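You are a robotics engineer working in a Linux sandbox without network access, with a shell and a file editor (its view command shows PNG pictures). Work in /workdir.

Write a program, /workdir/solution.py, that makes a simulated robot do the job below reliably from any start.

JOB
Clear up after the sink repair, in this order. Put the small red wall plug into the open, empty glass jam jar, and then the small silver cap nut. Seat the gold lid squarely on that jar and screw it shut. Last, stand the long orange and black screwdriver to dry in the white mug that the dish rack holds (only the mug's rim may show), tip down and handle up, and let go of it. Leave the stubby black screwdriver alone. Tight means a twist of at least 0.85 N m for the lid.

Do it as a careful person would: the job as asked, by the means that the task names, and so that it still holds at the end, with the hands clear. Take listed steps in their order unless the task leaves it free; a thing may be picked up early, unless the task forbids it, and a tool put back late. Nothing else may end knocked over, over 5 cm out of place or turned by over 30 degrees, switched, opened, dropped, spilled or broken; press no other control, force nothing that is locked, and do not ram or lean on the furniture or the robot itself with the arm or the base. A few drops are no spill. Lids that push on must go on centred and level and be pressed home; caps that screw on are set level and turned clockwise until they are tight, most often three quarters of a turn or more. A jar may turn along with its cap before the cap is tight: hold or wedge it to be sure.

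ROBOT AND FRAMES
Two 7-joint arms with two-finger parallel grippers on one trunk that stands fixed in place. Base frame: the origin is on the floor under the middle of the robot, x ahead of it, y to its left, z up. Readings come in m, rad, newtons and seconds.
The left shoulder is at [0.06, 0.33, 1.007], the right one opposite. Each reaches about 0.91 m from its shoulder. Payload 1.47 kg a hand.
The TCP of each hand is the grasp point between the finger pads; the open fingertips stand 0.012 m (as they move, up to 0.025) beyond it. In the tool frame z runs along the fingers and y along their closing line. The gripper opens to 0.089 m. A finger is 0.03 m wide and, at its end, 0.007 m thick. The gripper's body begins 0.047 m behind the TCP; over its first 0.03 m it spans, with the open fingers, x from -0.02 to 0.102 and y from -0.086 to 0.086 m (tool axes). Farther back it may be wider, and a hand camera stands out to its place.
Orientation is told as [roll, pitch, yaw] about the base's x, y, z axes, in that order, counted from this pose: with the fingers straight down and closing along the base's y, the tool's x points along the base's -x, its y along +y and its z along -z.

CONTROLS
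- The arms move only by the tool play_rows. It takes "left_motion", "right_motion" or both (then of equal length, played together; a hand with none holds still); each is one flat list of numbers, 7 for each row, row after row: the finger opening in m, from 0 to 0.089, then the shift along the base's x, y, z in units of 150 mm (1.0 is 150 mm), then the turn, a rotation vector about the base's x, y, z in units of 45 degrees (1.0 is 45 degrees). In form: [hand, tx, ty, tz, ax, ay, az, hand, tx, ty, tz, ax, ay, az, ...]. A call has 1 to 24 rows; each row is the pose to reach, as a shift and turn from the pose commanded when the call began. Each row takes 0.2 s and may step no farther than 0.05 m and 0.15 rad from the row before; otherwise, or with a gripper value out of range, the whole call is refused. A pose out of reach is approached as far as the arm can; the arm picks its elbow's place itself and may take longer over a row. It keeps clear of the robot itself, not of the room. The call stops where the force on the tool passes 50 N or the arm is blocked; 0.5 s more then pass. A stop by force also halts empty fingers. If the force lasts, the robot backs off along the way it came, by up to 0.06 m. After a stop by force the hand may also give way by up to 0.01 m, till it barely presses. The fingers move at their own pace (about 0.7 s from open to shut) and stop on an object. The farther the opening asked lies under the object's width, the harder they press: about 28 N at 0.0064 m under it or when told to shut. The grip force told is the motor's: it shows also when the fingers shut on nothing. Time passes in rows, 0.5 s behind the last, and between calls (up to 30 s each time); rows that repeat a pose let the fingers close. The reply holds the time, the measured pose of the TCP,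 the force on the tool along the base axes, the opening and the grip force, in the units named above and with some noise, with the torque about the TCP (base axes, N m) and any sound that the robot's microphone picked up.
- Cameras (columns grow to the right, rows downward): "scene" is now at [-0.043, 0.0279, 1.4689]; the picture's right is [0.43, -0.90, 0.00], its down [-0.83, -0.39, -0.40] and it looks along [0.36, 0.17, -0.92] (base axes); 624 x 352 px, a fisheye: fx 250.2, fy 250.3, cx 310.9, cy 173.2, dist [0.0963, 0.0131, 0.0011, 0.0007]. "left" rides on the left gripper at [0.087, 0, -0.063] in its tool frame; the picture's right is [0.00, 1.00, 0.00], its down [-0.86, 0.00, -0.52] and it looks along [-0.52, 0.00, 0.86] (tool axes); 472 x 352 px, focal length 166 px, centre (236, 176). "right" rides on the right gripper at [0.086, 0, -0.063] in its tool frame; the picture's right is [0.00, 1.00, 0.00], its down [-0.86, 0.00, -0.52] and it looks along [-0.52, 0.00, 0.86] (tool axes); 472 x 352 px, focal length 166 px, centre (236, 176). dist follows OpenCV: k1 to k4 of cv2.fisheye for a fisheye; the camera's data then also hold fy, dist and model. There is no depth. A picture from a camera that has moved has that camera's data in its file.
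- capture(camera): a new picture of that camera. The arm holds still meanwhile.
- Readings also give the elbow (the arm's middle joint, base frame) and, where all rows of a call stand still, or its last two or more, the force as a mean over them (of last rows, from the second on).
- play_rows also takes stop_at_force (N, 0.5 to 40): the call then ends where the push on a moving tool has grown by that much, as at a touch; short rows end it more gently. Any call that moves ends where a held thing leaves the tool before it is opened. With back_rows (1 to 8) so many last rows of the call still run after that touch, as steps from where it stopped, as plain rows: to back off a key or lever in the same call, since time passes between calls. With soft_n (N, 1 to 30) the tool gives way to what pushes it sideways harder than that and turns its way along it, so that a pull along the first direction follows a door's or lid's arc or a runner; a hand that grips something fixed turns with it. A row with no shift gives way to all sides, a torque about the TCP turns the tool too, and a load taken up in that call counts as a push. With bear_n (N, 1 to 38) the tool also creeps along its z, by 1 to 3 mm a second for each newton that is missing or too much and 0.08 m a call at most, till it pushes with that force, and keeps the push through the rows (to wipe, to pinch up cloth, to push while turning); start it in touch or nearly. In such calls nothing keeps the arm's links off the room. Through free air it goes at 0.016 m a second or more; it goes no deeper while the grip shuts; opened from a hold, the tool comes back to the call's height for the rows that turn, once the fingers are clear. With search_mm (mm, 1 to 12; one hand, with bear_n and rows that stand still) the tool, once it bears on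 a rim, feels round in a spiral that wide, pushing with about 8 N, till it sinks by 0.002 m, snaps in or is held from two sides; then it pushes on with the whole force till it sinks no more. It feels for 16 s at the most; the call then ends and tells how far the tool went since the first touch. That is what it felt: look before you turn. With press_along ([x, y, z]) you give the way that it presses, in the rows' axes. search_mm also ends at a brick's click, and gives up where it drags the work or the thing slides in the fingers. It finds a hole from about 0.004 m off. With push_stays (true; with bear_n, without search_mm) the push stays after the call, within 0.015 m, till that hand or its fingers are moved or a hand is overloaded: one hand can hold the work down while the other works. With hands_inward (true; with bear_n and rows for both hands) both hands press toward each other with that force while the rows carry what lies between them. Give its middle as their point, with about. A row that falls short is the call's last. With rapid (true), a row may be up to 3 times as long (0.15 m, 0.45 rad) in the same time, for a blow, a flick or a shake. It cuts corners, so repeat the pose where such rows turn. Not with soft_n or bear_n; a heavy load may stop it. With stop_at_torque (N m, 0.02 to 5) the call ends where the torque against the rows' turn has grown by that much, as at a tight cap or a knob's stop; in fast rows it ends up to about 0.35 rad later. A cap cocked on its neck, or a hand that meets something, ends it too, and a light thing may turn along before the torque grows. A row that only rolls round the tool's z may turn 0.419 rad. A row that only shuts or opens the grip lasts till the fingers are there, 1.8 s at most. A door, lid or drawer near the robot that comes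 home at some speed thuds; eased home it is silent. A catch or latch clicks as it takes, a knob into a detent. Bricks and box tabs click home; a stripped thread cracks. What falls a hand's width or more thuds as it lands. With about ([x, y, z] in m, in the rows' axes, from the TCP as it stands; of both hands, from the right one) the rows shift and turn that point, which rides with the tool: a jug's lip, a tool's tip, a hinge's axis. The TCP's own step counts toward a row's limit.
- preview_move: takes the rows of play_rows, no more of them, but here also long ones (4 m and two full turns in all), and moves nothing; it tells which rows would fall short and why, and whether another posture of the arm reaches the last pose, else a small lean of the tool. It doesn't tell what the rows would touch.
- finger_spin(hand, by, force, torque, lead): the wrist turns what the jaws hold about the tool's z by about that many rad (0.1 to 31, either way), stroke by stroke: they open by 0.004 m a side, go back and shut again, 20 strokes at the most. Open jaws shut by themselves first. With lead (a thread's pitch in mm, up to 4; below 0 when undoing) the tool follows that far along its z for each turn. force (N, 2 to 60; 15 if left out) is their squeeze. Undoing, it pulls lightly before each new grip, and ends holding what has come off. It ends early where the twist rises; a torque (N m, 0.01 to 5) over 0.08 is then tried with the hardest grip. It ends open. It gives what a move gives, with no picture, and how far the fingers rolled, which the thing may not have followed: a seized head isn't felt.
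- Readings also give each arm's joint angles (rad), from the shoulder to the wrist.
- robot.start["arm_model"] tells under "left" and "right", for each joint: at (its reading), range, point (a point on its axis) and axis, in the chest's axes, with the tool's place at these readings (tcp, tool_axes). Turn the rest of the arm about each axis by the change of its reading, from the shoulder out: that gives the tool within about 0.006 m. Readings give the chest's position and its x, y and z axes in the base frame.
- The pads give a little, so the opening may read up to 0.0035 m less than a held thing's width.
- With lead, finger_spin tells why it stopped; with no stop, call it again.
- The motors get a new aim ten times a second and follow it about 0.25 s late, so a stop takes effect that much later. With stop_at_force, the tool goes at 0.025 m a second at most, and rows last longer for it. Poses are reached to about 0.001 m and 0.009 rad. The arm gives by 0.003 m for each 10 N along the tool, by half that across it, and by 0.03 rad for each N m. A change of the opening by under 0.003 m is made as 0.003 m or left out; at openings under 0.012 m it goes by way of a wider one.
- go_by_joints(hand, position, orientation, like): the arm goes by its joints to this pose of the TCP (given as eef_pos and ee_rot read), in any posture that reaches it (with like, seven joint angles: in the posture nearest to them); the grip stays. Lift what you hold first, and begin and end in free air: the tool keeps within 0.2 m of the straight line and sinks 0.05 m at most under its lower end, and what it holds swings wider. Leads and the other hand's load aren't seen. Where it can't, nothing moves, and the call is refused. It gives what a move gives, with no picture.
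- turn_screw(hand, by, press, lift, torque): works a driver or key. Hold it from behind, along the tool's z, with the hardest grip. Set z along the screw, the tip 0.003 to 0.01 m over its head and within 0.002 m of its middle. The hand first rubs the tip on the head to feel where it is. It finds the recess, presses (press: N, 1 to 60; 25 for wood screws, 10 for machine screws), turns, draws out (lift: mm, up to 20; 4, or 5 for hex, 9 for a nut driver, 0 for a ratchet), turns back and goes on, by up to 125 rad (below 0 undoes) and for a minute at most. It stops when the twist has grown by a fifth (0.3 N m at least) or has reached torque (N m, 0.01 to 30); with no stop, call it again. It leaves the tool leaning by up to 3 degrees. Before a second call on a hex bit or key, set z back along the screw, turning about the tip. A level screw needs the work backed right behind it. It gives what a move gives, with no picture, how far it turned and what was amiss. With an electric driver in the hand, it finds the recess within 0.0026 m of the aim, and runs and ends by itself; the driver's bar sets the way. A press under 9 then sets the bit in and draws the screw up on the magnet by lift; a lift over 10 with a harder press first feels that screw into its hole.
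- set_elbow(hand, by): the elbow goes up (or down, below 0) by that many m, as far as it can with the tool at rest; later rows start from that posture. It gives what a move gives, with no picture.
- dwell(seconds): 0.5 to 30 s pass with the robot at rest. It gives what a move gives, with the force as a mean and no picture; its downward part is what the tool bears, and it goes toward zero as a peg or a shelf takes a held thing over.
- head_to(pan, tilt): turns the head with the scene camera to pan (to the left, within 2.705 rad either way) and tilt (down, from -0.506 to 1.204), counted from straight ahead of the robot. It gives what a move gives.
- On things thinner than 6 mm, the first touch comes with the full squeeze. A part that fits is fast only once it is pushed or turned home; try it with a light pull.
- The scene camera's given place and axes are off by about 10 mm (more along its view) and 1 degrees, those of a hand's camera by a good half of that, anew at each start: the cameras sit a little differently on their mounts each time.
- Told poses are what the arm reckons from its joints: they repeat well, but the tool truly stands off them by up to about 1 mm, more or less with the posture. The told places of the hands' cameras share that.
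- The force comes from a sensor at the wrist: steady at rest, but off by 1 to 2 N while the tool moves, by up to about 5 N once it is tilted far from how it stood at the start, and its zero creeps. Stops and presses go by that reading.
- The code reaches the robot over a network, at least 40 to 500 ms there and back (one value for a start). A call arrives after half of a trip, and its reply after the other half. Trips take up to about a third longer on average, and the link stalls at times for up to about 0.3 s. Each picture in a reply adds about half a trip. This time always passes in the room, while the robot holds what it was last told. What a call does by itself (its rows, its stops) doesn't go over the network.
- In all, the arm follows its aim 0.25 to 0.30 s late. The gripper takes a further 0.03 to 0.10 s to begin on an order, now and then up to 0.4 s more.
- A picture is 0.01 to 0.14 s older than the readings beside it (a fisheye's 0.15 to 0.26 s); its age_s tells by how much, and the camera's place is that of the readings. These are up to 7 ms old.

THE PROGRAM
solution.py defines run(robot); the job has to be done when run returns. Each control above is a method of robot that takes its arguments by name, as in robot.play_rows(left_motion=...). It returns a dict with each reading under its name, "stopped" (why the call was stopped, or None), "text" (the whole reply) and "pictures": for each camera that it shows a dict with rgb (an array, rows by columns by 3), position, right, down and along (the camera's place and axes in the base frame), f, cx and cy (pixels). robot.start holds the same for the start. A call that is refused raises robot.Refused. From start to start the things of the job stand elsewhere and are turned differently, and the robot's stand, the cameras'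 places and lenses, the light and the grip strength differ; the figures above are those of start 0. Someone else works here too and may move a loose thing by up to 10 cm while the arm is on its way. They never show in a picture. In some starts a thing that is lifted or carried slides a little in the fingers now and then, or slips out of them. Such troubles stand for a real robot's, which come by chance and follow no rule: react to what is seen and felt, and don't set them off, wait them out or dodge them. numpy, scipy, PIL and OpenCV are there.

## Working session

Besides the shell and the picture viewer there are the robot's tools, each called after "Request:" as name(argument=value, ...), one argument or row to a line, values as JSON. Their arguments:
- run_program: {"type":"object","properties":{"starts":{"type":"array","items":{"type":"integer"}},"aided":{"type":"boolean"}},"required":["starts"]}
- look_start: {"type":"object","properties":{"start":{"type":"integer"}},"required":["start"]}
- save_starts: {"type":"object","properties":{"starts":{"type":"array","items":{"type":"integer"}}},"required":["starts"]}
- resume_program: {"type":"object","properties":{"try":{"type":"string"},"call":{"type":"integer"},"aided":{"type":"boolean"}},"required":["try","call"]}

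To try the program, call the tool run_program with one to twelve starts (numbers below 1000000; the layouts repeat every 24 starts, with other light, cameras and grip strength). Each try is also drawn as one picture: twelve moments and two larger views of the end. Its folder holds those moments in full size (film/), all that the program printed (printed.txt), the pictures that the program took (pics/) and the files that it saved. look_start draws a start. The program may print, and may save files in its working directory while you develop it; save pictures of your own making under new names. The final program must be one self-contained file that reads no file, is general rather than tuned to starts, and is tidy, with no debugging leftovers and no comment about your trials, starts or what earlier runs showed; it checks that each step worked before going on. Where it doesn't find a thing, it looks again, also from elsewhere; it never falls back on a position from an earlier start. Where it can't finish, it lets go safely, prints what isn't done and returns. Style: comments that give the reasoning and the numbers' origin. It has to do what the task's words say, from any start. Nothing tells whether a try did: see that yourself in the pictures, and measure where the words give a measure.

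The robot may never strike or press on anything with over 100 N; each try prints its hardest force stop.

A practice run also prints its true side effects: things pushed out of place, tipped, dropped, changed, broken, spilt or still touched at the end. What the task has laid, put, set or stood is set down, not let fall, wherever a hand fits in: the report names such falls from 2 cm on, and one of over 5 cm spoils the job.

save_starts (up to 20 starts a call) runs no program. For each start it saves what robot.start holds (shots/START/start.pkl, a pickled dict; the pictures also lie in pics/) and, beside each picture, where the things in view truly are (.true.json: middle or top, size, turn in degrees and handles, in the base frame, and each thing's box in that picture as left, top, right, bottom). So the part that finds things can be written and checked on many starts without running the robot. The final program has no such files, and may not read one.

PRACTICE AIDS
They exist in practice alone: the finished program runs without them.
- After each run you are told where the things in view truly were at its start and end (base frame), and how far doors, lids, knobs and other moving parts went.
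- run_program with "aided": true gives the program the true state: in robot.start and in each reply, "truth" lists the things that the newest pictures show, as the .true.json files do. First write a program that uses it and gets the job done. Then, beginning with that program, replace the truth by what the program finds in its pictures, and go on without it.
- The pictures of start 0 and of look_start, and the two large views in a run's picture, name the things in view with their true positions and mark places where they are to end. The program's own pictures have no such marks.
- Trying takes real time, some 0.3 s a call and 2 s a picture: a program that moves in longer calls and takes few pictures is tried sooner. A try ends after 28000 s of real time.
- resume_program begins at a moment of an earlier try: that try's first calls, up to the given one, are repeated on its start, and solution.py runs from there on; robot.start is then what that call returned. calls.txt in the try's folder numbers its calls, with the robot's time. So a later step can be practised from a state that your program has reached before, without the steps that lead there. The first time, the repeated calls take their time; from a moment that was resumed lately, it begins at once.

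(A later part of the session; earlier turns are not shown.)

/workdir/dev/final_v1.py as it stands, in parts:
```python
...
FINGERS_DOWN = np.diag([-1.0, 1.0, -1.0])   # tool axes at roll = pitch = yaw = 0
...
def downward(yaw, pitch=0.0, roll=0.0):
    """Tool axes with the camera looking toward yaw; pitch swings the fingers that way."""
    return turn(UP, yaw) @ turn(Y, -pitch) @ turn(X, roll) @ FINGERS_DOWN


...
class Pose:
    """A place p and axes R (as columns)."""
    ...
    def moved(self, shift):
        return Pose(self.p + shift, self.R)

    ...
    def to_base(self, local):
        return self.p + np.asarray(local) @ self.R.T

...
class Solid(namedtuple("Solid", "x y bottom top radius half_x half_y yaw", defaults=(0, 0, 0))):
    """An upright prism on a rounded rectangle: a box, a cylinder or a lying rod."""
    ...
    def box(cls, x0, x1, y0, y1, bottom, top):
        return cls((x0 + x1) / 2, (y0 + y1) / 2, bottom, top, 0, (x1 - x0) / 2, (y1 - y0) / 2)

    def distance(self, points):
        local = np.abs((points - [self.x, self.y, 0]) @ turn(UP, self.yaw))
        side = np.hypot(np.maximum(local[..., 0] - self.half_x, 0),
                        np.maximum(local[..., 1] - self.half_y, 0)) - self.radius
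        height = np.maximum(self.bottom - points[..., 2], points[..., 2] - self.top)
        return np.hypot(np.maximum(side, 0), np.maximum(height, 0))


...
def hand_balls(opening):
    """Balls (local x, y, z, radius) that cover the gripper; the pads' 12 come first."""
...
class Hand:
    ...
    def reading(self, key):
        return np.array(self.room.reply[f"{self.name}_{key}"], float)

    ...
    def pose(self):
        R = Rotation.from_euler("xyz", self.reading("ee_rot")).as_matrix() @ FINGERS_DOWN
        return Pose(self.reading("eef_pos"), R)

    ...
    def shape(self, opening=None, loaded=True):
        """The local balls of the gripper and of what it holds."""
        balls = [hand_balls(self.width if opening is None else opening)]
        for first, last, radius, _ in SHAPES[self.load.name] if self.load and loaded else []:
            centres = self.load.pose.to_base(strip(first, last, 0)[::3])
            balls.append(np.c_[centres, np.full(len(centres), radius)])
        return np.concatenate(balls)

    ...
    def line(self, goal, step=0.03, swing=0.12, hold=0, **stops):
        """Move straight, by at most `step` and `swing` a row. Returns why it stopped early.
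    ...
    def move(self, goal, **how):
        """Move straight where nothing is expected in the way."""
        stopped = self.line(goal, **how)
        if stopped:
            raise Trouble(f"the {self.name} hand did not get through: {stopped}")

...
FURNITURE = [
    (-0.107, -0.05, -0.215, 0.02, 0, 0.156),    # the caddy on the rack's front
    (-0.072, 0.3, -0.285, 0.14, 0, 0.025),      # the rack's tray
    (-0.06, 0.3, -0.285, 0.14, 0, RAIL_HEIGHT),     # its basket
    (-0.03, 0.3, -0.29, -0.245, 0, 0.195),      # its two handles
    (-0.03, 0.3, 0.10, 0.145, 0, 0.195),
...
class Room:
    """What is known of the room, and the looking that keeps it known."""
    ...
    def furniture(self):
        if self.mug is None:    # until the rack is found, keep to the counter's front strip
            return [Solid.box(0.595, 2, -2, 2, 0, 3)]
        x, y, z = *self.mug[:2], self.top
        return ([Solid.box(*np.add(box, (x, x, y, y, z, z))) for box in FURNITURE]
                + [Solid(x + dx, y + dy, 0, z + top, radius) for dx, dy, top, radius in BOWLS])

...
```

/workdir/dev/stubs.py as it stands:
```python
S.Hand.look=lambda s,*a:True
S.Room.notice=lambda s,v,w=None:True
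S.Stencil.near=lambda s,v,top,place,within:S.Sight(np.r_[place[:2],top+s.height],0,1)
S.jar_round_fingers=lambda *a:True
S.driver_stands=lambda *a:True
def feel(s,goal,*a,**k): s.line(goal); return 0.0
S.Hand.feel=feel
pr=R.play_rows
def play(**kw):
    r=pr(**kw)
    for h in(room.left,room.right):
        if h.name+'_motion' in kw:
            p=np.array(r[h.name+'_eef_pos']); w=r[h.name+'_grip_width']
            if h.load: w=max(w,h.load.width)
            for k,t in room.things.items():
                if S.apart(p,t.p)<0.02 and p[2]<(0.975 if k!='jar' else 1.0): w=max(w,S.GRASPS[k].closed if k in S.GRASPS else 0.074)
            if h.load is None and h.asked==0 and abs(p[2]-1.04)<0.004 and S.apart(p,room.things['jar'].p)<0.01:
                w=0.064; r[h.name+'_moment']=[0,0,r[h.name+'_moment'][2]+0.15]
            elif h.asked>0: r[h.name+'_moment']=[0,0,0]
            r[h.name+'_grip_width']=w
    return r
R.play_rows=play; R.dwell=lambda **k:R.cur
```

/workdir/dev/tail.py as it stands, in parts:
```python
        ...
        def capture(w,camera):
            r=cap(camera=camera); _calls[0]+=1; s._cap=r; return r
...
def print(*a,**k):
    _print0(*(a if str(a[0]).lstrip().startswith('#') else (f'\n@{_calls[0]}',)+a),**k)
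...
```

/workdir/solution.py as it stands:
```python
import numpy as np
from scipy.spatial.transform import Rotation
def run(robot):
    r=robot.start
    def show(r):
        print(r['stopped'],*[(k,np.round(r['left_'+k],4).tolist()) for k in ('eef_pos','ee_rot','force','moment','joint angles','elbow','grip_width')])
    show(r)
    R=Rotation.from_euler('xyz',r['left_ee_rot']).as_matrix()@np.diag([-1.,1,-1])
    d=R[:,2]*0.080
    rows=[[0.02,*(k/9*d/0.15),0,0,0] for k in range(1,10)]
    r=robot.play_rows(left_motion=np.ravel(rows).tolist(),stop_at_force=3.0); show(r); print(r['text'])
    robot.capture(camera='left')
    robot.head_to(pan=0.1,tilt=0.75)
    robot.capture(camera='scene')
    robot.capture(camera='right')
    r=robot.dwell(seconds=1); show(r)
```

```bash
cd /workdir; cp dev/final_v1.py solution.py; md5sum solution.py; ls runs/031_start107/pics; python3 - <<'EOF'
import cv2,glob,numpy as np
fs=sorted(glob.glob('/workdir/runs/031_start107/pics/*.png'))
ims=[cv2.imread(f) for f in fs[-3:]]
print(fs[-3:])
ims=[cv2.resize(i,None,fx=1.6,fy=1.6,interpolation=cv2.INTER_CUBIC) for i in ims]
top=np.hstack([ims[0],ims[2]]); b=ims[1]
b=np.hstack([b,np.zeros((b.shape[0],top.shape[1]-b.shape[1],3),np.uint8)])
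cv2.imwrite('/tmp/p.png',np.vstack([top,b]))
EOF
cat > /tmp/g.py <<'EOF'
import sys; sys.path.insert(0,'/workdir')
from solution import *
R=Rotation.from_euler('xyz',[-0.099,-0.002,0.608]).as_matrix()@FINGERS_DOWN
sh=hand_balls(0.02)
x,y,z=0.785,0.15,0.93
S=[Solid.box(*np.add(b,(x,x,y,y,z,z))) for b in FURNITURE]
for k in np.arange(0,0.0851,0.005):
    p=Pose(np.array([0.6279,0.0968,1.0398])+k*R[:,2],R)
    g=S[0].distance(p.to_base(sh[:,:3]))-sh[:,3]; i=g.argmin()
    print(round(k,3),p.p.round(4),round(g[i],4),sh[i].round(3),p.to_base(sh[i,:3]).round(3))
EOF
python3 /tmp/g.py
```

```text
93b30e82ca1a3b35b932c20f26b96e69  solution.py
049_left.json
049_left.png
052_scene.json
052_scene.png
053_right.json
053_right.png
['/workdir/runs/031_start107/pics/049_left.png', '/workdir/runs/031_start107/pics/052_scene.png', '/workdir/runs/031_start107/pics/053_right.png']
0.0 [0.6279 0.0968 1.0398] 0.01 [-0.006 -0.052 -0.051  0.011] [0.659 0.062 1.096]
0.005 [0.6282 0.0964 1.0348] 0.0079 [-0.006 -0.052 -0.051  0.011] [0.66  0.061 1.091]
0.01 [0.6285 0.096  1.0298] 0.007 [-0.006 -0.052 -0.051  0.011] [0.66  0.061 1.086]
0.015 [0.6288 0.0956 1.0249] 0.0067 [-0.006 -0.052 -0.051  0.011] [0.66  0.061 1.081]
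0.02 [0.6291 0.0952 1.0199] 0.0064 [-0.006 -0.052 -0.051  0.011] [0.661 0.06  1.076]
0.025 [0.6294 0.0948 1.0149] 0.0061 [-0.006 -0.052 -0.051  0.011] [0.661 0.06  1.071]
0.03 [0.6296 0.0944 1.0099] 0.0058 [-0.006 -0.052 -0.051  0.011] [0.661 0.059 1.066]
0.035 [0.6299 0.094  1.005 ] 0.0056 [-0.006 -0.052 -0.051  0.011] [0.661 0.059 1.061]
0.04 [0.6302 0.0936 1.    ] 0.0053 [-0.006 -0.052 -0.051  0.011] [0.662 0.059 1.056]
0.045 [0.6305 0.0932 0.995 ] 0.005 [-0.006 -0.052 -0.051  0.011] [0.662 0.058 1.051]
0.05 [0.6308 0.0928 0.99  ] 0.0047 [-0.006 -0.052 -0.051  0.011] [0.662 0.058 1.046]
0.055 [0.6311 0.0924 0.9851] 0.0044 [-0.006 -0.052 -0.051  0.011] [0.663 0.057 1.041]
0.06 [0.6314 0.092  0.9801] 0.0041 [-0.006 -0.052 -0.051  0.011] [0.663 0.057 1.036]
0.065 [0.6317 0.0916 0.9751] 0.0038 [-0.006 -0.052 -0.051  0.011] [0.663 0.057 1.031]
0.07 [0.632  0.0912 0.9701] 0.0035 [-0.006 -0.052 -0.051  0.011] [0.663 0.056 1.026]
0.075 [0.6323 0.0908 0.9652] 0.0032 [-0.006 -0.052 -0.051  0.011] [0.664 0.056 1.021]
0.08 [0.6325 0.0904 0.9602] 0.0029 [-0.006 -0.052 -0.051  0.011] [0.664 0.055 1.016]
0.085 [0.6328 0.09   0.9552] 0.0027 [-0.006 -0.052 -0.051  0.011] [0.664 0.055 1.011]
```

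View /tmp/p.png

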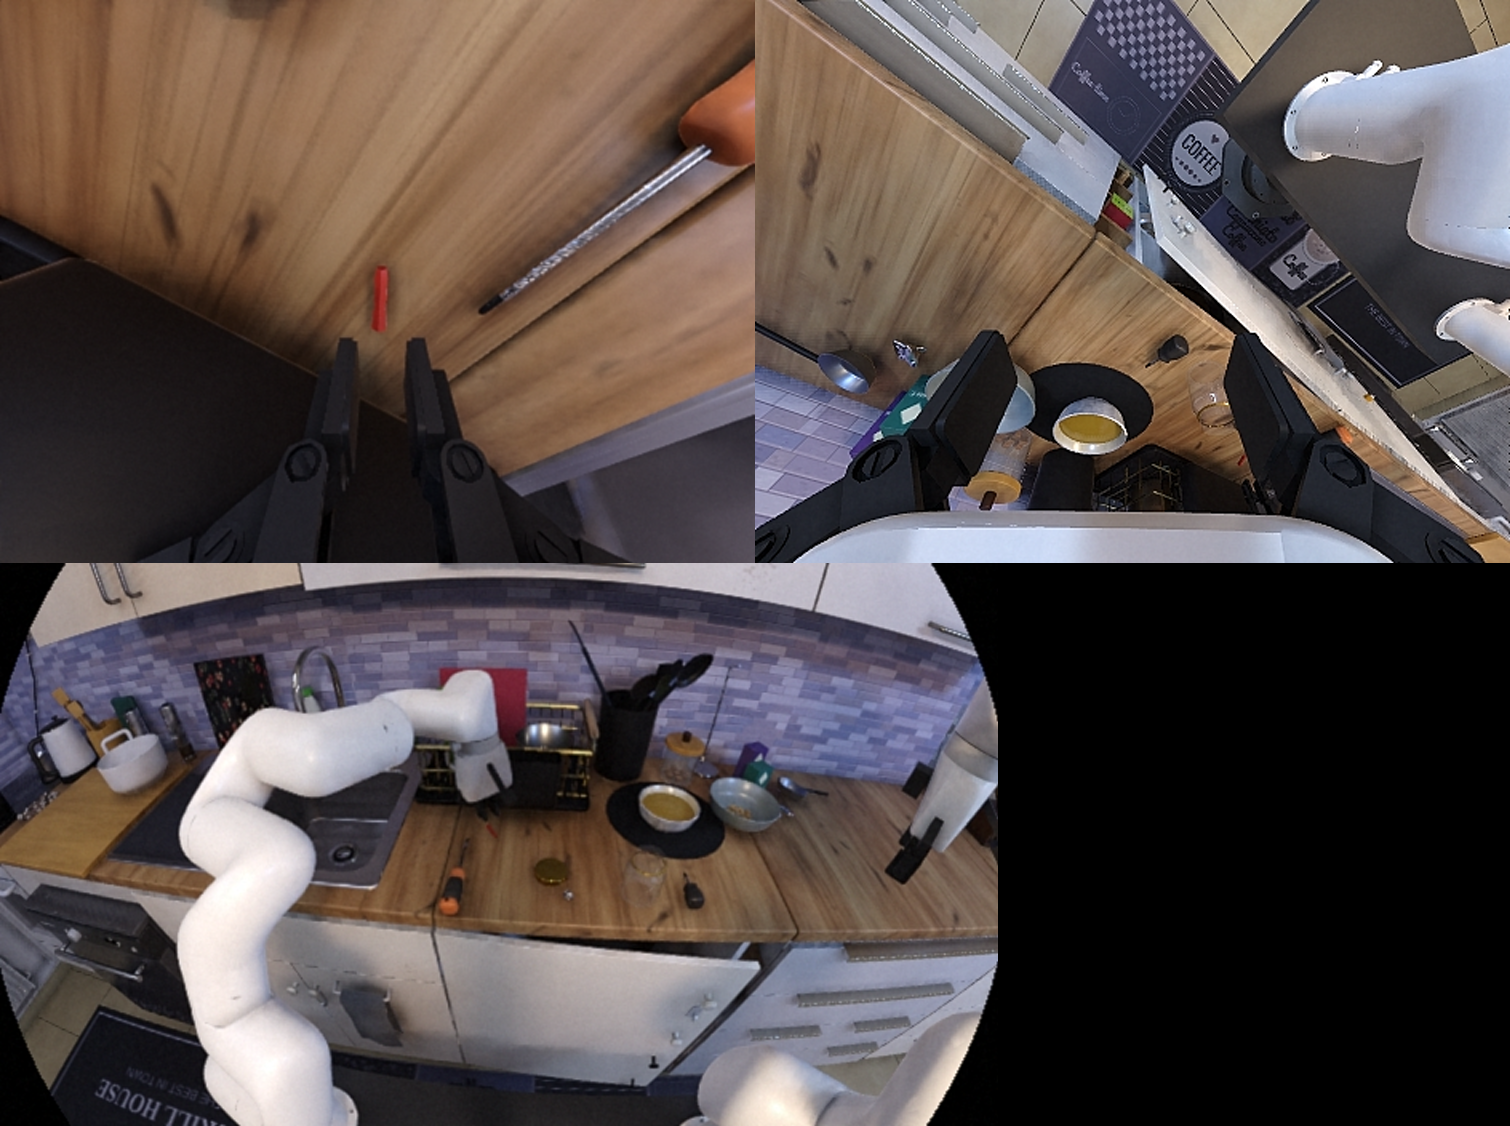

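```bash
cd /workdir; cp dev/final_v1.py solution.py; cat >> solution.py <<'EOF'

def run(robot):
    room=Room(robot); room.mug=np.array([0.785,0.15,1.051]); room.surveyed=True
    h=room.left; caddy=room.furniture()[0]; sh=hand_balls(0.02)
    def gap(p):
        g=caddy.distance(p.to_base(sh[:,:3]))-sh[:,3]; return g.min(),sh[g.argmin()]
    h.move(Pose([0.59,0.05,1.06],downward(0.6)))
    for yaw in (0,0.3,0.6,0.9,1.2,1.57):
        for z in (1.06,1.04,1.02,1.0,0.98,0.963):
            p=Pose([0.58,0.05,z],downward(yaw))
            while gap(p)[0]>0.018: p=p.moved(0.001*X)
            h.move(Pose([min(p.p[0],h.pose.p[0])-0.003,0.05,h.pose.p[2]],p.R)); h.move(p,stop_at_force=3)
            s=h.line(p.moved(0.033*X),0.0014,stop_at_force=2.5)
            q=h.pose; 
            g0,b=gap(p)
            print(f'yaw {yaw} z {z} x {q.p[0]:.4f} modelgap {g0-(q.p[0]-p.p[0]):.4f} ball {b.round(3)} F {h.reading("force")} {bool(s)}')
            h.move(p)
        h.move(Pose([0.585,0.05,h.pose.p[2]],p.R)); h.move(Pose([0.585,0.05,1.06],p.R))
EOF
```

```text
(no output)
```

Request:
resume_program(
  try="030_start107",
  call=38,
)

```text
start 107: the program crashed; ended at 107 s after 15 calls; force stops 0; side effects: dish rack is still touched; picture: runs/032_start107/film.png
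truly, at the start (base frame, m): empty jam jar middle [0.484, -0.208, 0.979], turned -57.0 degrees; cap nut middle [0.465, -0.072, 0.938], turned 91.0 degrees; cross screwdriver middle [0.504, 0.138, 0.945], turned -1.0 degrees; lid middle [0.52, -0.04, 0.937], turned 0.0 degrees; stubby screwdriver middle [0.49, -0.31, 0.946], turned 0.0 degrees
truly, at the end (base frame, m): wall plug middle [0.633, 0.087, 0.935], turned -58.0 degrees; empty jam jar middle [0.484, -0.208, 0.979], turned -57.0 degrees; cap nut middle [0.465, -0.072, 0.938], turned 91.0 degrees; cross screwdriver middle [0.504, 0.138, 0.945], turned -1.0 degrees; lid middle [0.52, -0.04, 0.937], turned 0.0 degrees; mug middle [0.788, 0.164, 1.005], turned 100.0 degrees; dish rack middle [0.833, 0.077, 1.025], turned 0.0 degrees; steel bowl middle [0.841, -0.02, 1.008], turned 0.0 degrees; green beaker middle [0.886, 0.19, 1.053], turned 0.0 degrees; pink chopping board middle [0.96, 0.14, 1.071], turned 0.0 degrees; stubby screwdriver middle [0.49, -0.31, 0.946], turned 0.0 degrees; dip bowl middle [0.705, -0.305, 0.96], turned 0.0 degrees; nylon skimmer middle [0.885, -0.216, 1.091], turned -74.0 degrees; round table mat middle [0.725, -0.315, 0.931], turned 0.0 degrees; frying pan middle [0.61, -0.1, 0.703], turned 60.0 degrees; nylon spatula middle [0.928, -0.169, 1.124], turned 7.0 degrees
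yaw 0 z 1.06 x 0.6496 modelgap 0.0134 ball [-0.011 -0.014  0.021  0.004] F [-0.1 -0.3  0.1] True
yaw 0 z 1.04 x 0.6603 modelgap 0.0011 ball [-0.006 -0.052 -0.051  0.011] F [-2.9 -0.2  0.1] True
yaw 0 z 1.02 x 0.6530 modelgap -0.0004 ball [ 0.    -0.018 -0.098  0.036] F [-0.2 -0.1  0. ] True
Traceback (most recent call last):
  File "solution.py", line 1706, in run
    h.move(Pose([min(p.p[0],h.pose.p[0])-0.003,0.05,h.pose.p[2]],p.R)); h.move(p,stop_at_force=3)
                                                                        ~~~~~~^^^^^^^^^^^^^^^^^^^
  File "solution.py", line 460, in move
    raise Trouble(f"the {self.name} hand did not get through: {stopped}")
<run_path>.Trouble: the left hand did not get through: stopped in row 1 (left hand): the force on the tool changed by as much as was asked; the commanded pose now lies on the row's line, as far along as the tool got
```

```bash
cd /workdir; cp dev/final_v1.py solution.py; md5sum solution.py; cat runs/032_start107/printed.txt
```

```text
93b30e82ca1a3b35b932c20f26b96e69  solution.py
yaw 0 z 1.06 x 0.6496 modelgap 0.0134 ball [-0.011 -0.014  0.021  0.004] F [-0.1 -0.3  0.1] True
yaw 0 z 1.04 x 0.6603 modelgap 0.0011 ball [-0.006 -0.052 -0.051  0.011] F [-2.9 -0.2  0.1] True
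yaw 0 z 1.02 x 0.6530 modelgap -0.0004 ball [ 0.    -0.018 -0.098  0.036] F [-0.2 -0.1  0. ] True
Traceback (most recent call last):
  File "solution.py", line 1706, in run
    h.move(Pose([min(p.p[0],h.pose.p[0])-0.003,0.05,h.pose.p[2]],p.R)); h.move(p,stop_at_force=3)
                                                                        ~~~~~~^^^^^^^^^^^^^^^^^^^
  File "solution.py", line 460, in move
    raise Trouble(f"the {self.name} hand did not get through: {stopped}")
<run_path>.Trouble: the left hand did not get through: stopped in row 1 (left hand): the force on the tool changed by as much as was asked; the commanded pose now lies on the row's line, as far along as the tool got
```

```bash
cd /workdir; cp dev/final_v1.py solution.py; cat >> solution.py <<'EOF'

def run(robot):
    room=Room(robot); room.mug=np.array([0.785,0.15,1.051]); room.surveyed=True
    h=room.left; caddy=room.furniture()[0]; sh=hand_balls(0.02)
    def gap(p):
        g=caddy.distance(p.to_base(sh[:,:3]))-sh[:,3]; return g.min(),sh[g.argmin()]
    h.line(Pose([0.585,0.05,1.06],downward(0.6)))
    for yaw in (0,0.3,0.6,0.9,1.2,1.57):
        for z in (1.03,1.012,1.0,0.985,0.963):
            p=Pose([0.595,0.05,z],downward(yaw))
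            h.line(p); h.line(p,hold=2)
            s=h.line(p.moved(0.07*X),0.0014,stop_at_force=3)
            q=h.pose; g,b=gap(q)
            print(f'yaw {yaw} z {z} x {q.p[0]:.4f} modelgap {g:.4f} ball {b.round(3)} F {h.reading("force")} M {h.reading("moment")} {bool(s)}')
            h.line(p)
        h.line(Pose([0.595,0.05,1.03],p.R))
    h.line(Pose([0.45,0.03,1.2],downward(1.57)))
    robot.head_to(pan=0.05,tilt=0.4)
    robot.capture(camera='scene')
    h.line(Pose([0.45,0.03,1.2],downward(3.14)))
    robot.capture(camera='scene')
EOF
```

```text
(no output)
```

Request:
resume_program(
  try="030_start107",
  call=38,
)

```text
start 107: the program ran to its end; ended at 395 s after 143 calls; force stops 0; side effects: none; picture: runs/033_start107/film.png
truly, at the start (base frame, m): empty jam jar middle [0.484, -0.208, 0.979], turned -57.0 degrees; cap nut middle [0.465, -0.072, 0.938], turned 91.0 degrees; cross screwdriver middle [0.504, 0.138, 0.945], turned -1.0 degrees; lid middle [0.52, -0.04, 0.937], turned 0.0 degrees; stubby screwdriver middle [0.49, -0.31, 0.946], turned 0.0 degrees
truly, at the end (base frame, m): wall plug middle [0.633, 0.087, 0.935], turned -58.0 degrees; empty jam jar middle [0.484, -0.208, 0.979], turned -57.0 degrees; cap nut middle [0.465, -0.072, 0.938], turned 91.0 degrees; cross screwdriver middle [0.504, 0.138, 0.945], turned -1.0 degrees; lid middle [0.52, -0.04, 0.937], turned 0.0 degrees; stubby screwdriver middle [0.49, -0.31, 0.946], turned 0.0 degrees; mug middle [0.794, 0.161, 1.005], turned 101.0 degrees; dish rack middle [0.841, 0.075, 1.025], turned 1.0 degrees
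36] F [-0.3 -0.2  0.1] M [ 0.04 -0.03  0.  ] True
yaw 0.6 z 1.03 x 0.6395 modelgap -0.0066 ball [-0.006 -0.052 -0.051  0.011] F [-0.4  0.   0.1] M [-0.01 -0.05  0.  ] True
yaw 0.6 z 1.012 x 0.6389 modelgap -0.0061 ball [-0.006 -0.052 -0.051  0.011] F [-0.2  0.  -0.1] M [ 0.01 -0.03 -0.01] True
yaw 0.6 z 1.0 x 0.6249 modelgap 0.0074 ball [-0.006 -0.052 -0.051  0.011] F [-0.2 -0.1  0. ] M [ 0.02 -0.03  0.  ] True
yaw 0.6 z 0.985 x 0.6260 modelgap 0.0060 ball [ 0.    -0.018 -0.098  0.036] F [-0.4 -0.4  0.2] M [ 0.05 -0.07  0.  ] True
yaw 0.6 z 0.963 x 0.6267 modelgap 0.0057 ball [ 0.    -0.018 -0.098  0.036] F [-0.4 -0.1 -0.1] M [ 0.01 -0.07 -0.01] True
yaw 0.9 z 1.03 x 0.6300 modelgap -0.0075 ball [-0.006 -0.052 -0.051  0.011] F [-0.6  0.   0.2] M [-0.01 -0.08 -0.01] True
yaw 0.9 z 1.012 x 0.6312 modelgap -0.0084 ball [-0.006 -0.052 -0.051  0.011] F [-0.3 -0.1 -0.1] M [ 0.02 -0.06 -0.01] True
yaw 0.9 z 1.0 x 0.6317 modelgap -0.0089 ball [-0.006 -0.052 -0.051  0.011] F [-1.1  0.1  0.1] M [ 0.01 -0.09 -0.03] True
yaw 0.9 z 0.985 x 0.6325 modelgap -0.0096 ball [-0.006 -0.052 -0.051  0.011] F [-0.8 -0.1 -0.1] M [ 0.02 -0.07 -0.02] True
yaw 0.9 z 0.963 x 0.6330 modelgap -0.0104 ball [-0.006 -0.052 -0.051  0.011] F [-1.1 -0.2  0. ] M [ 0.07 -0.09 -0.02] True
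yaw 1.2 z 1.03 x 0.6234 modelgap -0.0067 ball [-0.006 -0.052 -0.051  0.011] F [-0.2 -0.1  0.1] M [ 0.03 -0.04  0.  ] True
yaw 1.2 z 1.012 x 0.6238 modelgap -0.0076 ball [-0.006 -0.052 -0.051  0.011] F [-0.3 -0.2  0. ] M [ 0.04 -0.05 -0.01] True
yaw 1.2 z 1.0 x 0.6247 modelgap -0.0083 ball [-0.006 -0.052 -0.051  0.011] F [-0.8  0.1  0. ] M [ 0.   -0.08 -0.01] True
yaw 1.2 z 0.985 x 0.6254 modelgap -0.0090 ball [-0.006 -0.052 -0.051  0.011] F [-0.2 -0.1  0. ] M [ 0.02 -0.05  0.  ] True
yaw 1.2 z 0.963 x 0.6264 modelgap -0.0101 ball [-0.006 -0.052 -0.051  0.011] F [-0.9  0.1  0. ] M [ 0.02 -0.06 -0.01] True
yaw 1.57 z 1.03 x 0.6222 modelgap -0.0072 ball [-0.006 -0.052 -0.051  0.011] F [-0.9 -0.2 -0.1] M [ 0.03 -0.05  0.  ] True
yaw 1.57 z 1.012 x 0.6233 modelgap -0.0083 ball [-0.006 -0.052 -0.051  0.011] F [-0.4 -0.1  0. ] M [ 0.01 -0.07 -0.01] True
yaw 1.57 z 1.0 x 0.6238 modelgap -0.0087 ball [-0.006 -0.052 -0.051  0.011] F [-0.7 -0.1  0.3] M [ 0.03 -0.06  0.01] True
yaw 1.57 z 0.985 x 0.6240 modelgap -0.0091 ball [-0.006 -0.052 -0.051  0.011] F [-1.2  0.2 -0.1] M [-0.01 -0.08  0.01] True
yaw 1.57 z 0.963 x 0.6255 modelgap -0.0102 ball [-0.006 -0.052 -0.051  0.011] F [-0.7 -0.1  0.2] M [ 0.02 -0.08 -0.01] True
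```

```bash
cd /workdir; cp dev/final_v1.py solution.py; md5sum solution.py; python3 - <<'EOF'
import cv2,glob,numpy as np
fs=sorted(glob.glob('/workdir/runs/033_start107/pics/*scene.png'))[-2:]
print(fs)
cv2.imwrite('/tmp/p.png',np.hstack([cv2.resize(cv2.imread(f)[40:300,200:420],None,fx=3.2,fy=3.2,interpolation=cv2.INTER_CUBIC) for f in fs]))
EOF
```

```text
93b30e82ca1a3b35b932c20f26b96e69  solution.py
['/workdir/runs/033_start107/pics/214_scene.png', '/workdir/runs/033_start107/pics/216_scene.png']
```

View /tmp/p.png

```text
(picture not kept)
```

```bash
cd /workdir; md5sum solution.py; head -12 runs/033_start107/printed.txt | cut -c1-150; cat runs/033_start107/pics/216_scene.json; echo; cat dev/ed.py; cat dev/planall.sh; cat dev/t_plan.py; cat dev/t_cover.py; grep -n "hand_balls\|PADS" solution.py; cat dev/src/p[0-9]_*.py | md5sum
```

```text
93b30e82ca1a3b35b932c20f26b96e69  solution.py
yaw 0 z 1.03 x 0.6544 modelgap 0.0056 ball [ 0.     0.03  -0.067  0.021] F [-0.1 -0.3  0.3] M [ 0.05 -0.01  0.  ] True
yaw 0 z 1.012 x 0.6518 modelgap -0.0002 ball [ 0.    -0.018 -0.098  0.036] F [-0.4 -0.1  0.1] M [ 0.03 -0.07  0.  ] True
yaw 0 z 1.0 x 0.6214 modelgap 0.0218 ball [ 0.    -0.018 -0.098  0.036] F [-0.4  0.   0. ] M [ 0.   -0.06  0.  ] True
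yaw 0 z 0.985 x 0.6216 modelgap 0.0204 ball [ 0.    -0.018 -0.098  0.036] F [-0.5  0.1 -0.1] M [-0.01 -0.06  0.01] True
yaw 0 z 0.963 x 0.6220 modelgap 0.0200 ball [ 0.    -0.018 -0.098  0.036] F [-0.3 -0.1 -0.1] M [ 0.02 -0.05  0.  ] True
yaw 0.3 z 1.03 x 0.6469 modelgap -0.0009 ball [-0.006 -0.052 -0.051  0.011] F [-1.2 -0.6  0.7] M [ 0.01 -0.12 -0.06] True
yaw 0.3 z 1.012 x 0.6461 modelgap -0.0002 ball [ 0.    -0.018 -0.098  0.036] F [-0.8  0.1  0. ] M [ 0.   -0.08 -0.01] True
yaw 0.3 z 1.0 x 0.6209 modelgap 0.0171 ball [ 0.    -0.018 -0.098  0.036] F [-0.2  0.2  0.1] M [-0.02 -0.04  0.  ] True
yaw 0.3 z 0.985 x 0.6217 modelgap 0.0149 ball [ 0.    -0.018 -0.098  0.036] F [-1.9  0.   0.4] M [-0.01 -0.24  0.  ] True
yaw 0.3 z 0.963 x 0.6218 modelgap 0.0150 ball [ 0.    -0.018 -0.098  0.036] F [-0.3 -0.2  0.1] M [ 0.04 -0.03  0.  ] True
yaw 0.6 z 1.03 x 0.6395 modelgap -0.0066 ball [-0.006 -0.052 -0.051  0.011] F [-0.4  0.   0.1] M [-0.01 -0.05  0.  ] True
yaw 0.6 z 1.012 x 0.6389 modelgap -0.0061 ball [-0.006 -0.052 -0.051  0.011] F [-0.2  0.  -0.1] M [ 0.01 -0.03 -0.01] True
{"position": [0.0044, 0.0054, 1.5372], "right": [0.0503, -0.9987, 0.0], "down": [-0.3878, -0.0195, -0.9216], "along": [0.9204, 0.0464, -0.3883], "f": 250.2, "cx": 310.9, "cy": 173.2, "fy": 250.3, "dist": [0.0963, 0.0131, 0.0011, 0.0007], "model": "fisheye", "age_s": 0.216}
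import glob
def rep(old,new):
    hits=[f for f in sorted(glob.glob('/workdir/dev/src/p*.py')) if old in open(f).read()]
    assert len(hits)==1,(hits,old)
    s=open(hits[0]).read(); assert s.count(old)==1,(s.count(old),old)
    open(hits[0],'w').write(s.replace(old,new))
#!/bin/bash
cd /workdir; export OMP_NUM_THREADS=1 OPENBLAS_NUM_THREADS=1
python3 dev/t_plan.py h0 > /tmp/a.txt 2>&1 & python3 dev/t_plan.py h1 > /tmp/b.txt 2>&1; wait; cat /tmp/a.txt /tmp/b.txt | sort -n
"""offline: whole job with a kinematic robot and perfect sight.  t_plan.py layouts [-v]"""
import sys,os,json,time,io,contextlib; sys.path.insert(0,'/workdir/dev')
from load import *
from fake import Fake
NAMES={'plug':'wall plug','nut':'cap nut','lid':'lid','jar':'empty jam jar','driver':'cross screwdriver','stubby':'stubby screwdriver'}
def layouts():
    out={}
    for n in range(24):
        T={}
        for m in (n,n+24,n+48):
            for f in glob.glob(f'/workdir/shots/{m}/pics/*.true.json'):
                for t in json.load(open(f))['things']: T[t['name']]=t
        for k,ref in (('lid',(0.47,0.01)),('stubby screwdriver',(0.44,-0.26)),('dip bowl',(0.655,-0.255)),('dish rack',(0.782,0.127)),(None,None)):
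            if k in T: off=np.array(T[k]['centre'][:2])-ref; break
        else: off=np.array([0.1,-0.1])
        d={k:(T[v]['centre'][:2],T[v]['yaw']) for k,v in NAMES.items() if v in T}
        d.setdefault('lid',(list(off+[0.47,0.01]),0)); d.setdefault('stubby',(list(off+[0.44,-0.26]),0)); d.setdefault('nut',(list(off+[0.55,-0.06]),0))
        d['mug']=list(off+[0.735,0.2]); out[n]=d
    return out
if not os.path.exists('/workdir/dev/layouts2.pkl'): pickle.dump(layouts(),open('/workdir/dev/layouts2.pkl','wb'))
LAY=pickle.load(open('/workdir/dev/layouts2.pkl','rb'))
def setup(n,verbose=False,jitter=None):
    S=lib(sorted(f[:-3] for f in os.listdir('/workdir/dev/src') if f.endswith('.py')))
    R=Fake(S,n,verbose); room=S.Room(R); d=LAY[n]; room.mug=np.r_[d['mug'],1.051]; room.surveyed=True
    for k in NAMES:
        yaw=np.radians(d[k][1]+(90 if k=='plug' else 0)); p=np.r_[d[k][0],0.93+S.STENCILS[k].height]-S.heading(yaw)*{'driver':0.058,'stubby':0.0185}.get(k,0)
        room.things[k]=S.Sight(p,yaw,0.9)
    exec(open('/workdir/dev/stubs.py').read(),dict(S=S,R=R,room=room,np=np))
    return S,R,room
def job(n,verbose=False,prep=None):
    S,R,room=setup(n,verbose); out=[]; t=time.process_time()
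    if prep: prep(S,room)
    room.park(room.left)
    f0=S.Hand.follow; worst=[0,0]
    def follow(h,plan):
        if plan: worst[0]=max(worst[0],plan.cost); worst[1]=max(worst[1],len(plan.way)*bool(h.load))
        f0(h,plan)
    S.Hand.follow=follow; ld=S.lay_down
    def lay(*a,**k): out.append('LAY'); return ld(*a,**k)
    S.lay_down=lay
    for what,step in (('plug',lambda:S.put_in_jar(room,'plug')),('nut',lambda:S.put_in_jar(room,'nut')),('seat',lambda:S.seat_lid(room)),('screw',lambda:S.screw_lid(room)),('driver',lambda:S.stand_driver(room))):
        worst[:]=0,0
        try:
            with contextlib.redirect_stdout(sys.stdout if verbose else io.StringIO()): step()
            out.append(f'{what} {worst[0]:.1f}'+'+'*(worst[1]-1))
        except S.Trouble as e:
            import traceback; fr=[f for f in traceback.extract_tb(e.__traceback__) if 'p5' in f.filename or 'p6' in f.filename][-1]
            out.append(f'{what} FAIL({fr.name}:{fr.lineno} {str(e)[:32]})')
            for h in(room.left,room.right): h.load=None; h.way_out=[]; R.set(h.name,R.start[h.name+'_joint angles'])
            room.reply=R.cur; room.things.pop(what,None)
    print(n,np.round(LAY[n]['mug'],2),' | '.join(out),f'calls {R.n} cpu {time.process_time()-t:.0f}',flush=True)
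if __name__=='__main__':
    for n in (range(24) if sys.argv[1]=='all' else range(int(sys.argv[1][1]),24,2) if sys.argv[1][0]=='h' else map(int,sys.argv[1].split(','))): job(n,'-v' in sys.argv)
"""where can a thing not be taken?  t_cover.py name count seed [rack]"""
import sys; sys.path.insert(0,'/workdir/dev')
from t_plan import *
import collections
name,count,seed=sys.argv[1],int(sys.argv[2]),int(sys.argv[3]); rng=np.random.default_rng(seed); res=[]; used=collections.Counter(); cpu=[]
class Found(Exception): pass
while len(res)<count:
    n=int(rng.integers(24)); S,R,room=setup(n)
    for k in {'plug':[],'nut':['plug'],'lid':['plug','nut'],'driver':['plug','nut','lid']}[name]: room.things.pop(k)
    for h in room.hands: room.park(h)
    old=room.things.pop(name); x,y,_=room.mug
    for _ in range(10):
        while True:
            a=rng.uniform(0,2*np.pi); p=old.p+np.sqrt(rng.random())*0.14*S.heading(a); yaw=rng.uniform(0,2*np.pi)
            if 'rack' in sys.argv: p=np.r_[x+rng.uniform(-0.2,-0.07),y+rng.uniform(-0.3,0.13),old.p[2]]
            th=S.Pose(p,S.turn(S.UP,yaw)); ok=True
            for a0,a1,r,_h in S.SHAPES[name]:
                o=th.to_base(S.strip(a0,a1,0)); ok&=room.gaps(o).min()>r-0.001
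            if ok and p[0]>x+S.FRONT_EDGE+0.02 and p[1]<y+S.SINK_EDGE: break
        room.things[name]=S.Sight(p,yaw,0.9)
        def follow(h,plan):
            if plan: raise Found(plan.cost)
        f0=S.Hand.follow; S.Hand.follow=follow; cost=None; t=time.process_time()
        try:
            for i,g in enumerate([S.GRASPS[name]]+S.MAKESHIFTS[name]):
                for h in ([room.left] if i==0 and name=='driver' else room.hands): S.take(room,h,name,g)
        except Found as f: cost=f.args[0]; used[i]+=1
        except S.Trouble as t: pass
        cpu.append(time.process_time()-t)
        S.Hand.follow=f0; room.things.pop(name,None)
        res.append((n,p[0]-x,p[1]-y,yaw,cost))
        if cost is None:
            d={k:min(s.distance(p) for s in room.solids_of(k)) for k in room.things}; near=sorted(d,key=d.get)[:2]
            print(n,'rel mug %.3f %.3f'%(p[0]-x,p[1]-y),'abs %.2f %.2f'%tuple(p[:2]),'yaw %d'%np.degrees(yaw),'furn %.3f'%min(s.distance(p) for s in room.furniture()),[(k,round(d[k],3),round(np.degrees(S.bearing(room.things[k].p-p)))) for k in near],flush=True)
print(name,'fails',sum(r[4] is None for r in res),'of',len(res),dict(used),'cpu max %.0f'%max(cpu))
124:def hand_balls(opening):
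148:PADS = 12
283:        balls = [hand_balls(self.width if opening is None else opening)]
303:            over[:, :PADS] = np.inf
93b30e82ca1a3b35b932c20f26b96e69  -
```

```bash
cd /workdir; cat dev/fake.py | head -70; cat dev/stubs.py; cat dev/load.py | head -30; nproc
```

```text
"""kinematic stand-in for the robot, to check planning offline"""
import pickle,sys,numpy as np,copy,json,glob
from scipy.spatial.transform import Rotation as Rot
class Fake:
    class Refused(Exception): pass
    def __init__(s,S,n,verbose=True):
        s.S=S; s.start=pickle.load(open(f'/workdir/shots/{n}/start.pkl','rb')); s.cur=dict(s.start); s.v=verbose; s.n=0
        chest=S.Pose(s.start['chest position'],np.transpose(s.start['chest axes']))
        s.arm={h:S.Arm(s.start['arm_model'][h],chest) for h in('left','right')}
    def set(s,h,q):
        P=s.arm[h].pose_at(np.array(q)); s.cur=dict(s.cur); s.cur[h+'_joint angles']=list(q); s.cur[h+'_eef_pos']=list(P.p)
        s.cur[h+'_ee_rot']=list(Rot.from_matrix(P.R@s.S.FINGERS_DOWN).as_euler('xyz')); s.cur['stopped']=None; s.cur['text']=''; s.n+=1
    def go_by_joints(s,hand,position,orientation,like):
        s.set(hand,like)
        if s.v: print('go',hand,np.round(position,3),np.round(like,2))
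        return s.cur
    def play_rows(s,**kw):
        for h in('left','right'):
            if h+'_motion' in kw:
                rows=np.reshape(kw[h+'_motion'],(-1,7)); q=np.array(s.cur[h+'_joint angles']); P=s.arm[h].pose_at(q)
                for r in rows:
                    G=s.S.Pose(P.p+r[1:4]*0.15,Rot.from_rotvec(r[4:]*np.pi/4).as_matrix()@P.R)
                    q=s.arm[h].solve([G],[q],8)[0][0]
                s.set(h,q); s.cur[h+'_grip_width']=rows[-1,0]
        return s.cur
    def capture(s,camera): return {'pictures':{camera:None},'truth':[{'name':'mug','centre':[0.737,0.214,1.0]}]}
if __name__=='__main__':
    sys.path.insert(0,'/workdir'); import solution as S,os
    os.chdir('/tmp'); S.run(Fake(S,int(sys.argv[1])))
S.Hand.look=lambda s,*a:True
S.Room.notice=lambda s,v,w=None:True
S.Stencil.near=lambda s,v,top,place,within:S.Sight(np.r_[place[:2],top+s.height],0,1)
S.jar_round_fingers=lambda *a:True
S.driver_stands=lambda *a:True
def feel(s,goal,*a,**k): s.line(goal); return 0.0
S.Hand.feel=feel
pr=R.play_rows
def play(**kw):
    r=pr(**kw)
    for h in(room.left,room.right):
        if h.name+'_motion' in kw:
            p=np.array(r[h.name+'_eef_pos']); w=r[h.name+'_grip_width']
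            if h.load: w=max(w,h.load.width)
            for k,t in room.things.items():
                if S.apart(p,t.p)<0.02 and p[2]<(0.975 if k!='jar' else 1.0): w=max(w,S.GRASPS[k].closed if k in S.GRASPS else 0.074)
            if h.load is None and h.asked==0 and abs(p[2]-1.04)<0.004 and S.apart(p,room.things['jar'].p)<0.01:
                w=0.064; r[h.name+'_moment']=[0,0,r[h.name+'_moment'][2]+0.15]
            elif h.asked>0: r[h.name+'_moment']=[0,0,0]
            r[h.name+'_grip_width']=w
    return r
R.play_rows=play; R.dwell=lambda **k:R.cur
import sys,pickle,glob,numpy as np,cv2,types,os
sys.path.insert(0,'/workdir/dev'); from mont import mont
np.set_printoptions(precision=3,suppress=True,linewidth=200)
def lib(parts=('p0_head','p1_motion','p2_view','p3_find')):
    S=types.ModuleType('S')
    for p in parts:
        f=f'/workdir/dev/src/{p}.py'
        if os.path.exists(f): exec(compile(open(f).read(),f,'exec'),S.__dict__)
    return S
S=lib()
def view(l,mount=np.zeros(6),top=0.93):
    b=S.hand_balls(l[6]); P=S.Pose(l[4],l[5])
    v=S.View(l[2],mount,top,(P.to_base(b[:,:3]),b[:,3])); v.rgb=l[2]['rgb']; v.tag=l[0]; v.hand=l[1]; v.truth={t['name']:t for t in (l[3] or [])}
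    return v
def survey(d):
    L=pickle.load(open(d+'/log.pkl','rb')); C=pickle.load(open(d+'/cal.pkl','rb'))
    V=[view(l,C[l[1]][0]) for l in L]; T={}
    for v in V: T.update(v.truth)
    return V,T
SUR=sorted(d[:-8] for d in glob.glob('/workdir/runs/01[01]_start*/log.pkl'))
2
```

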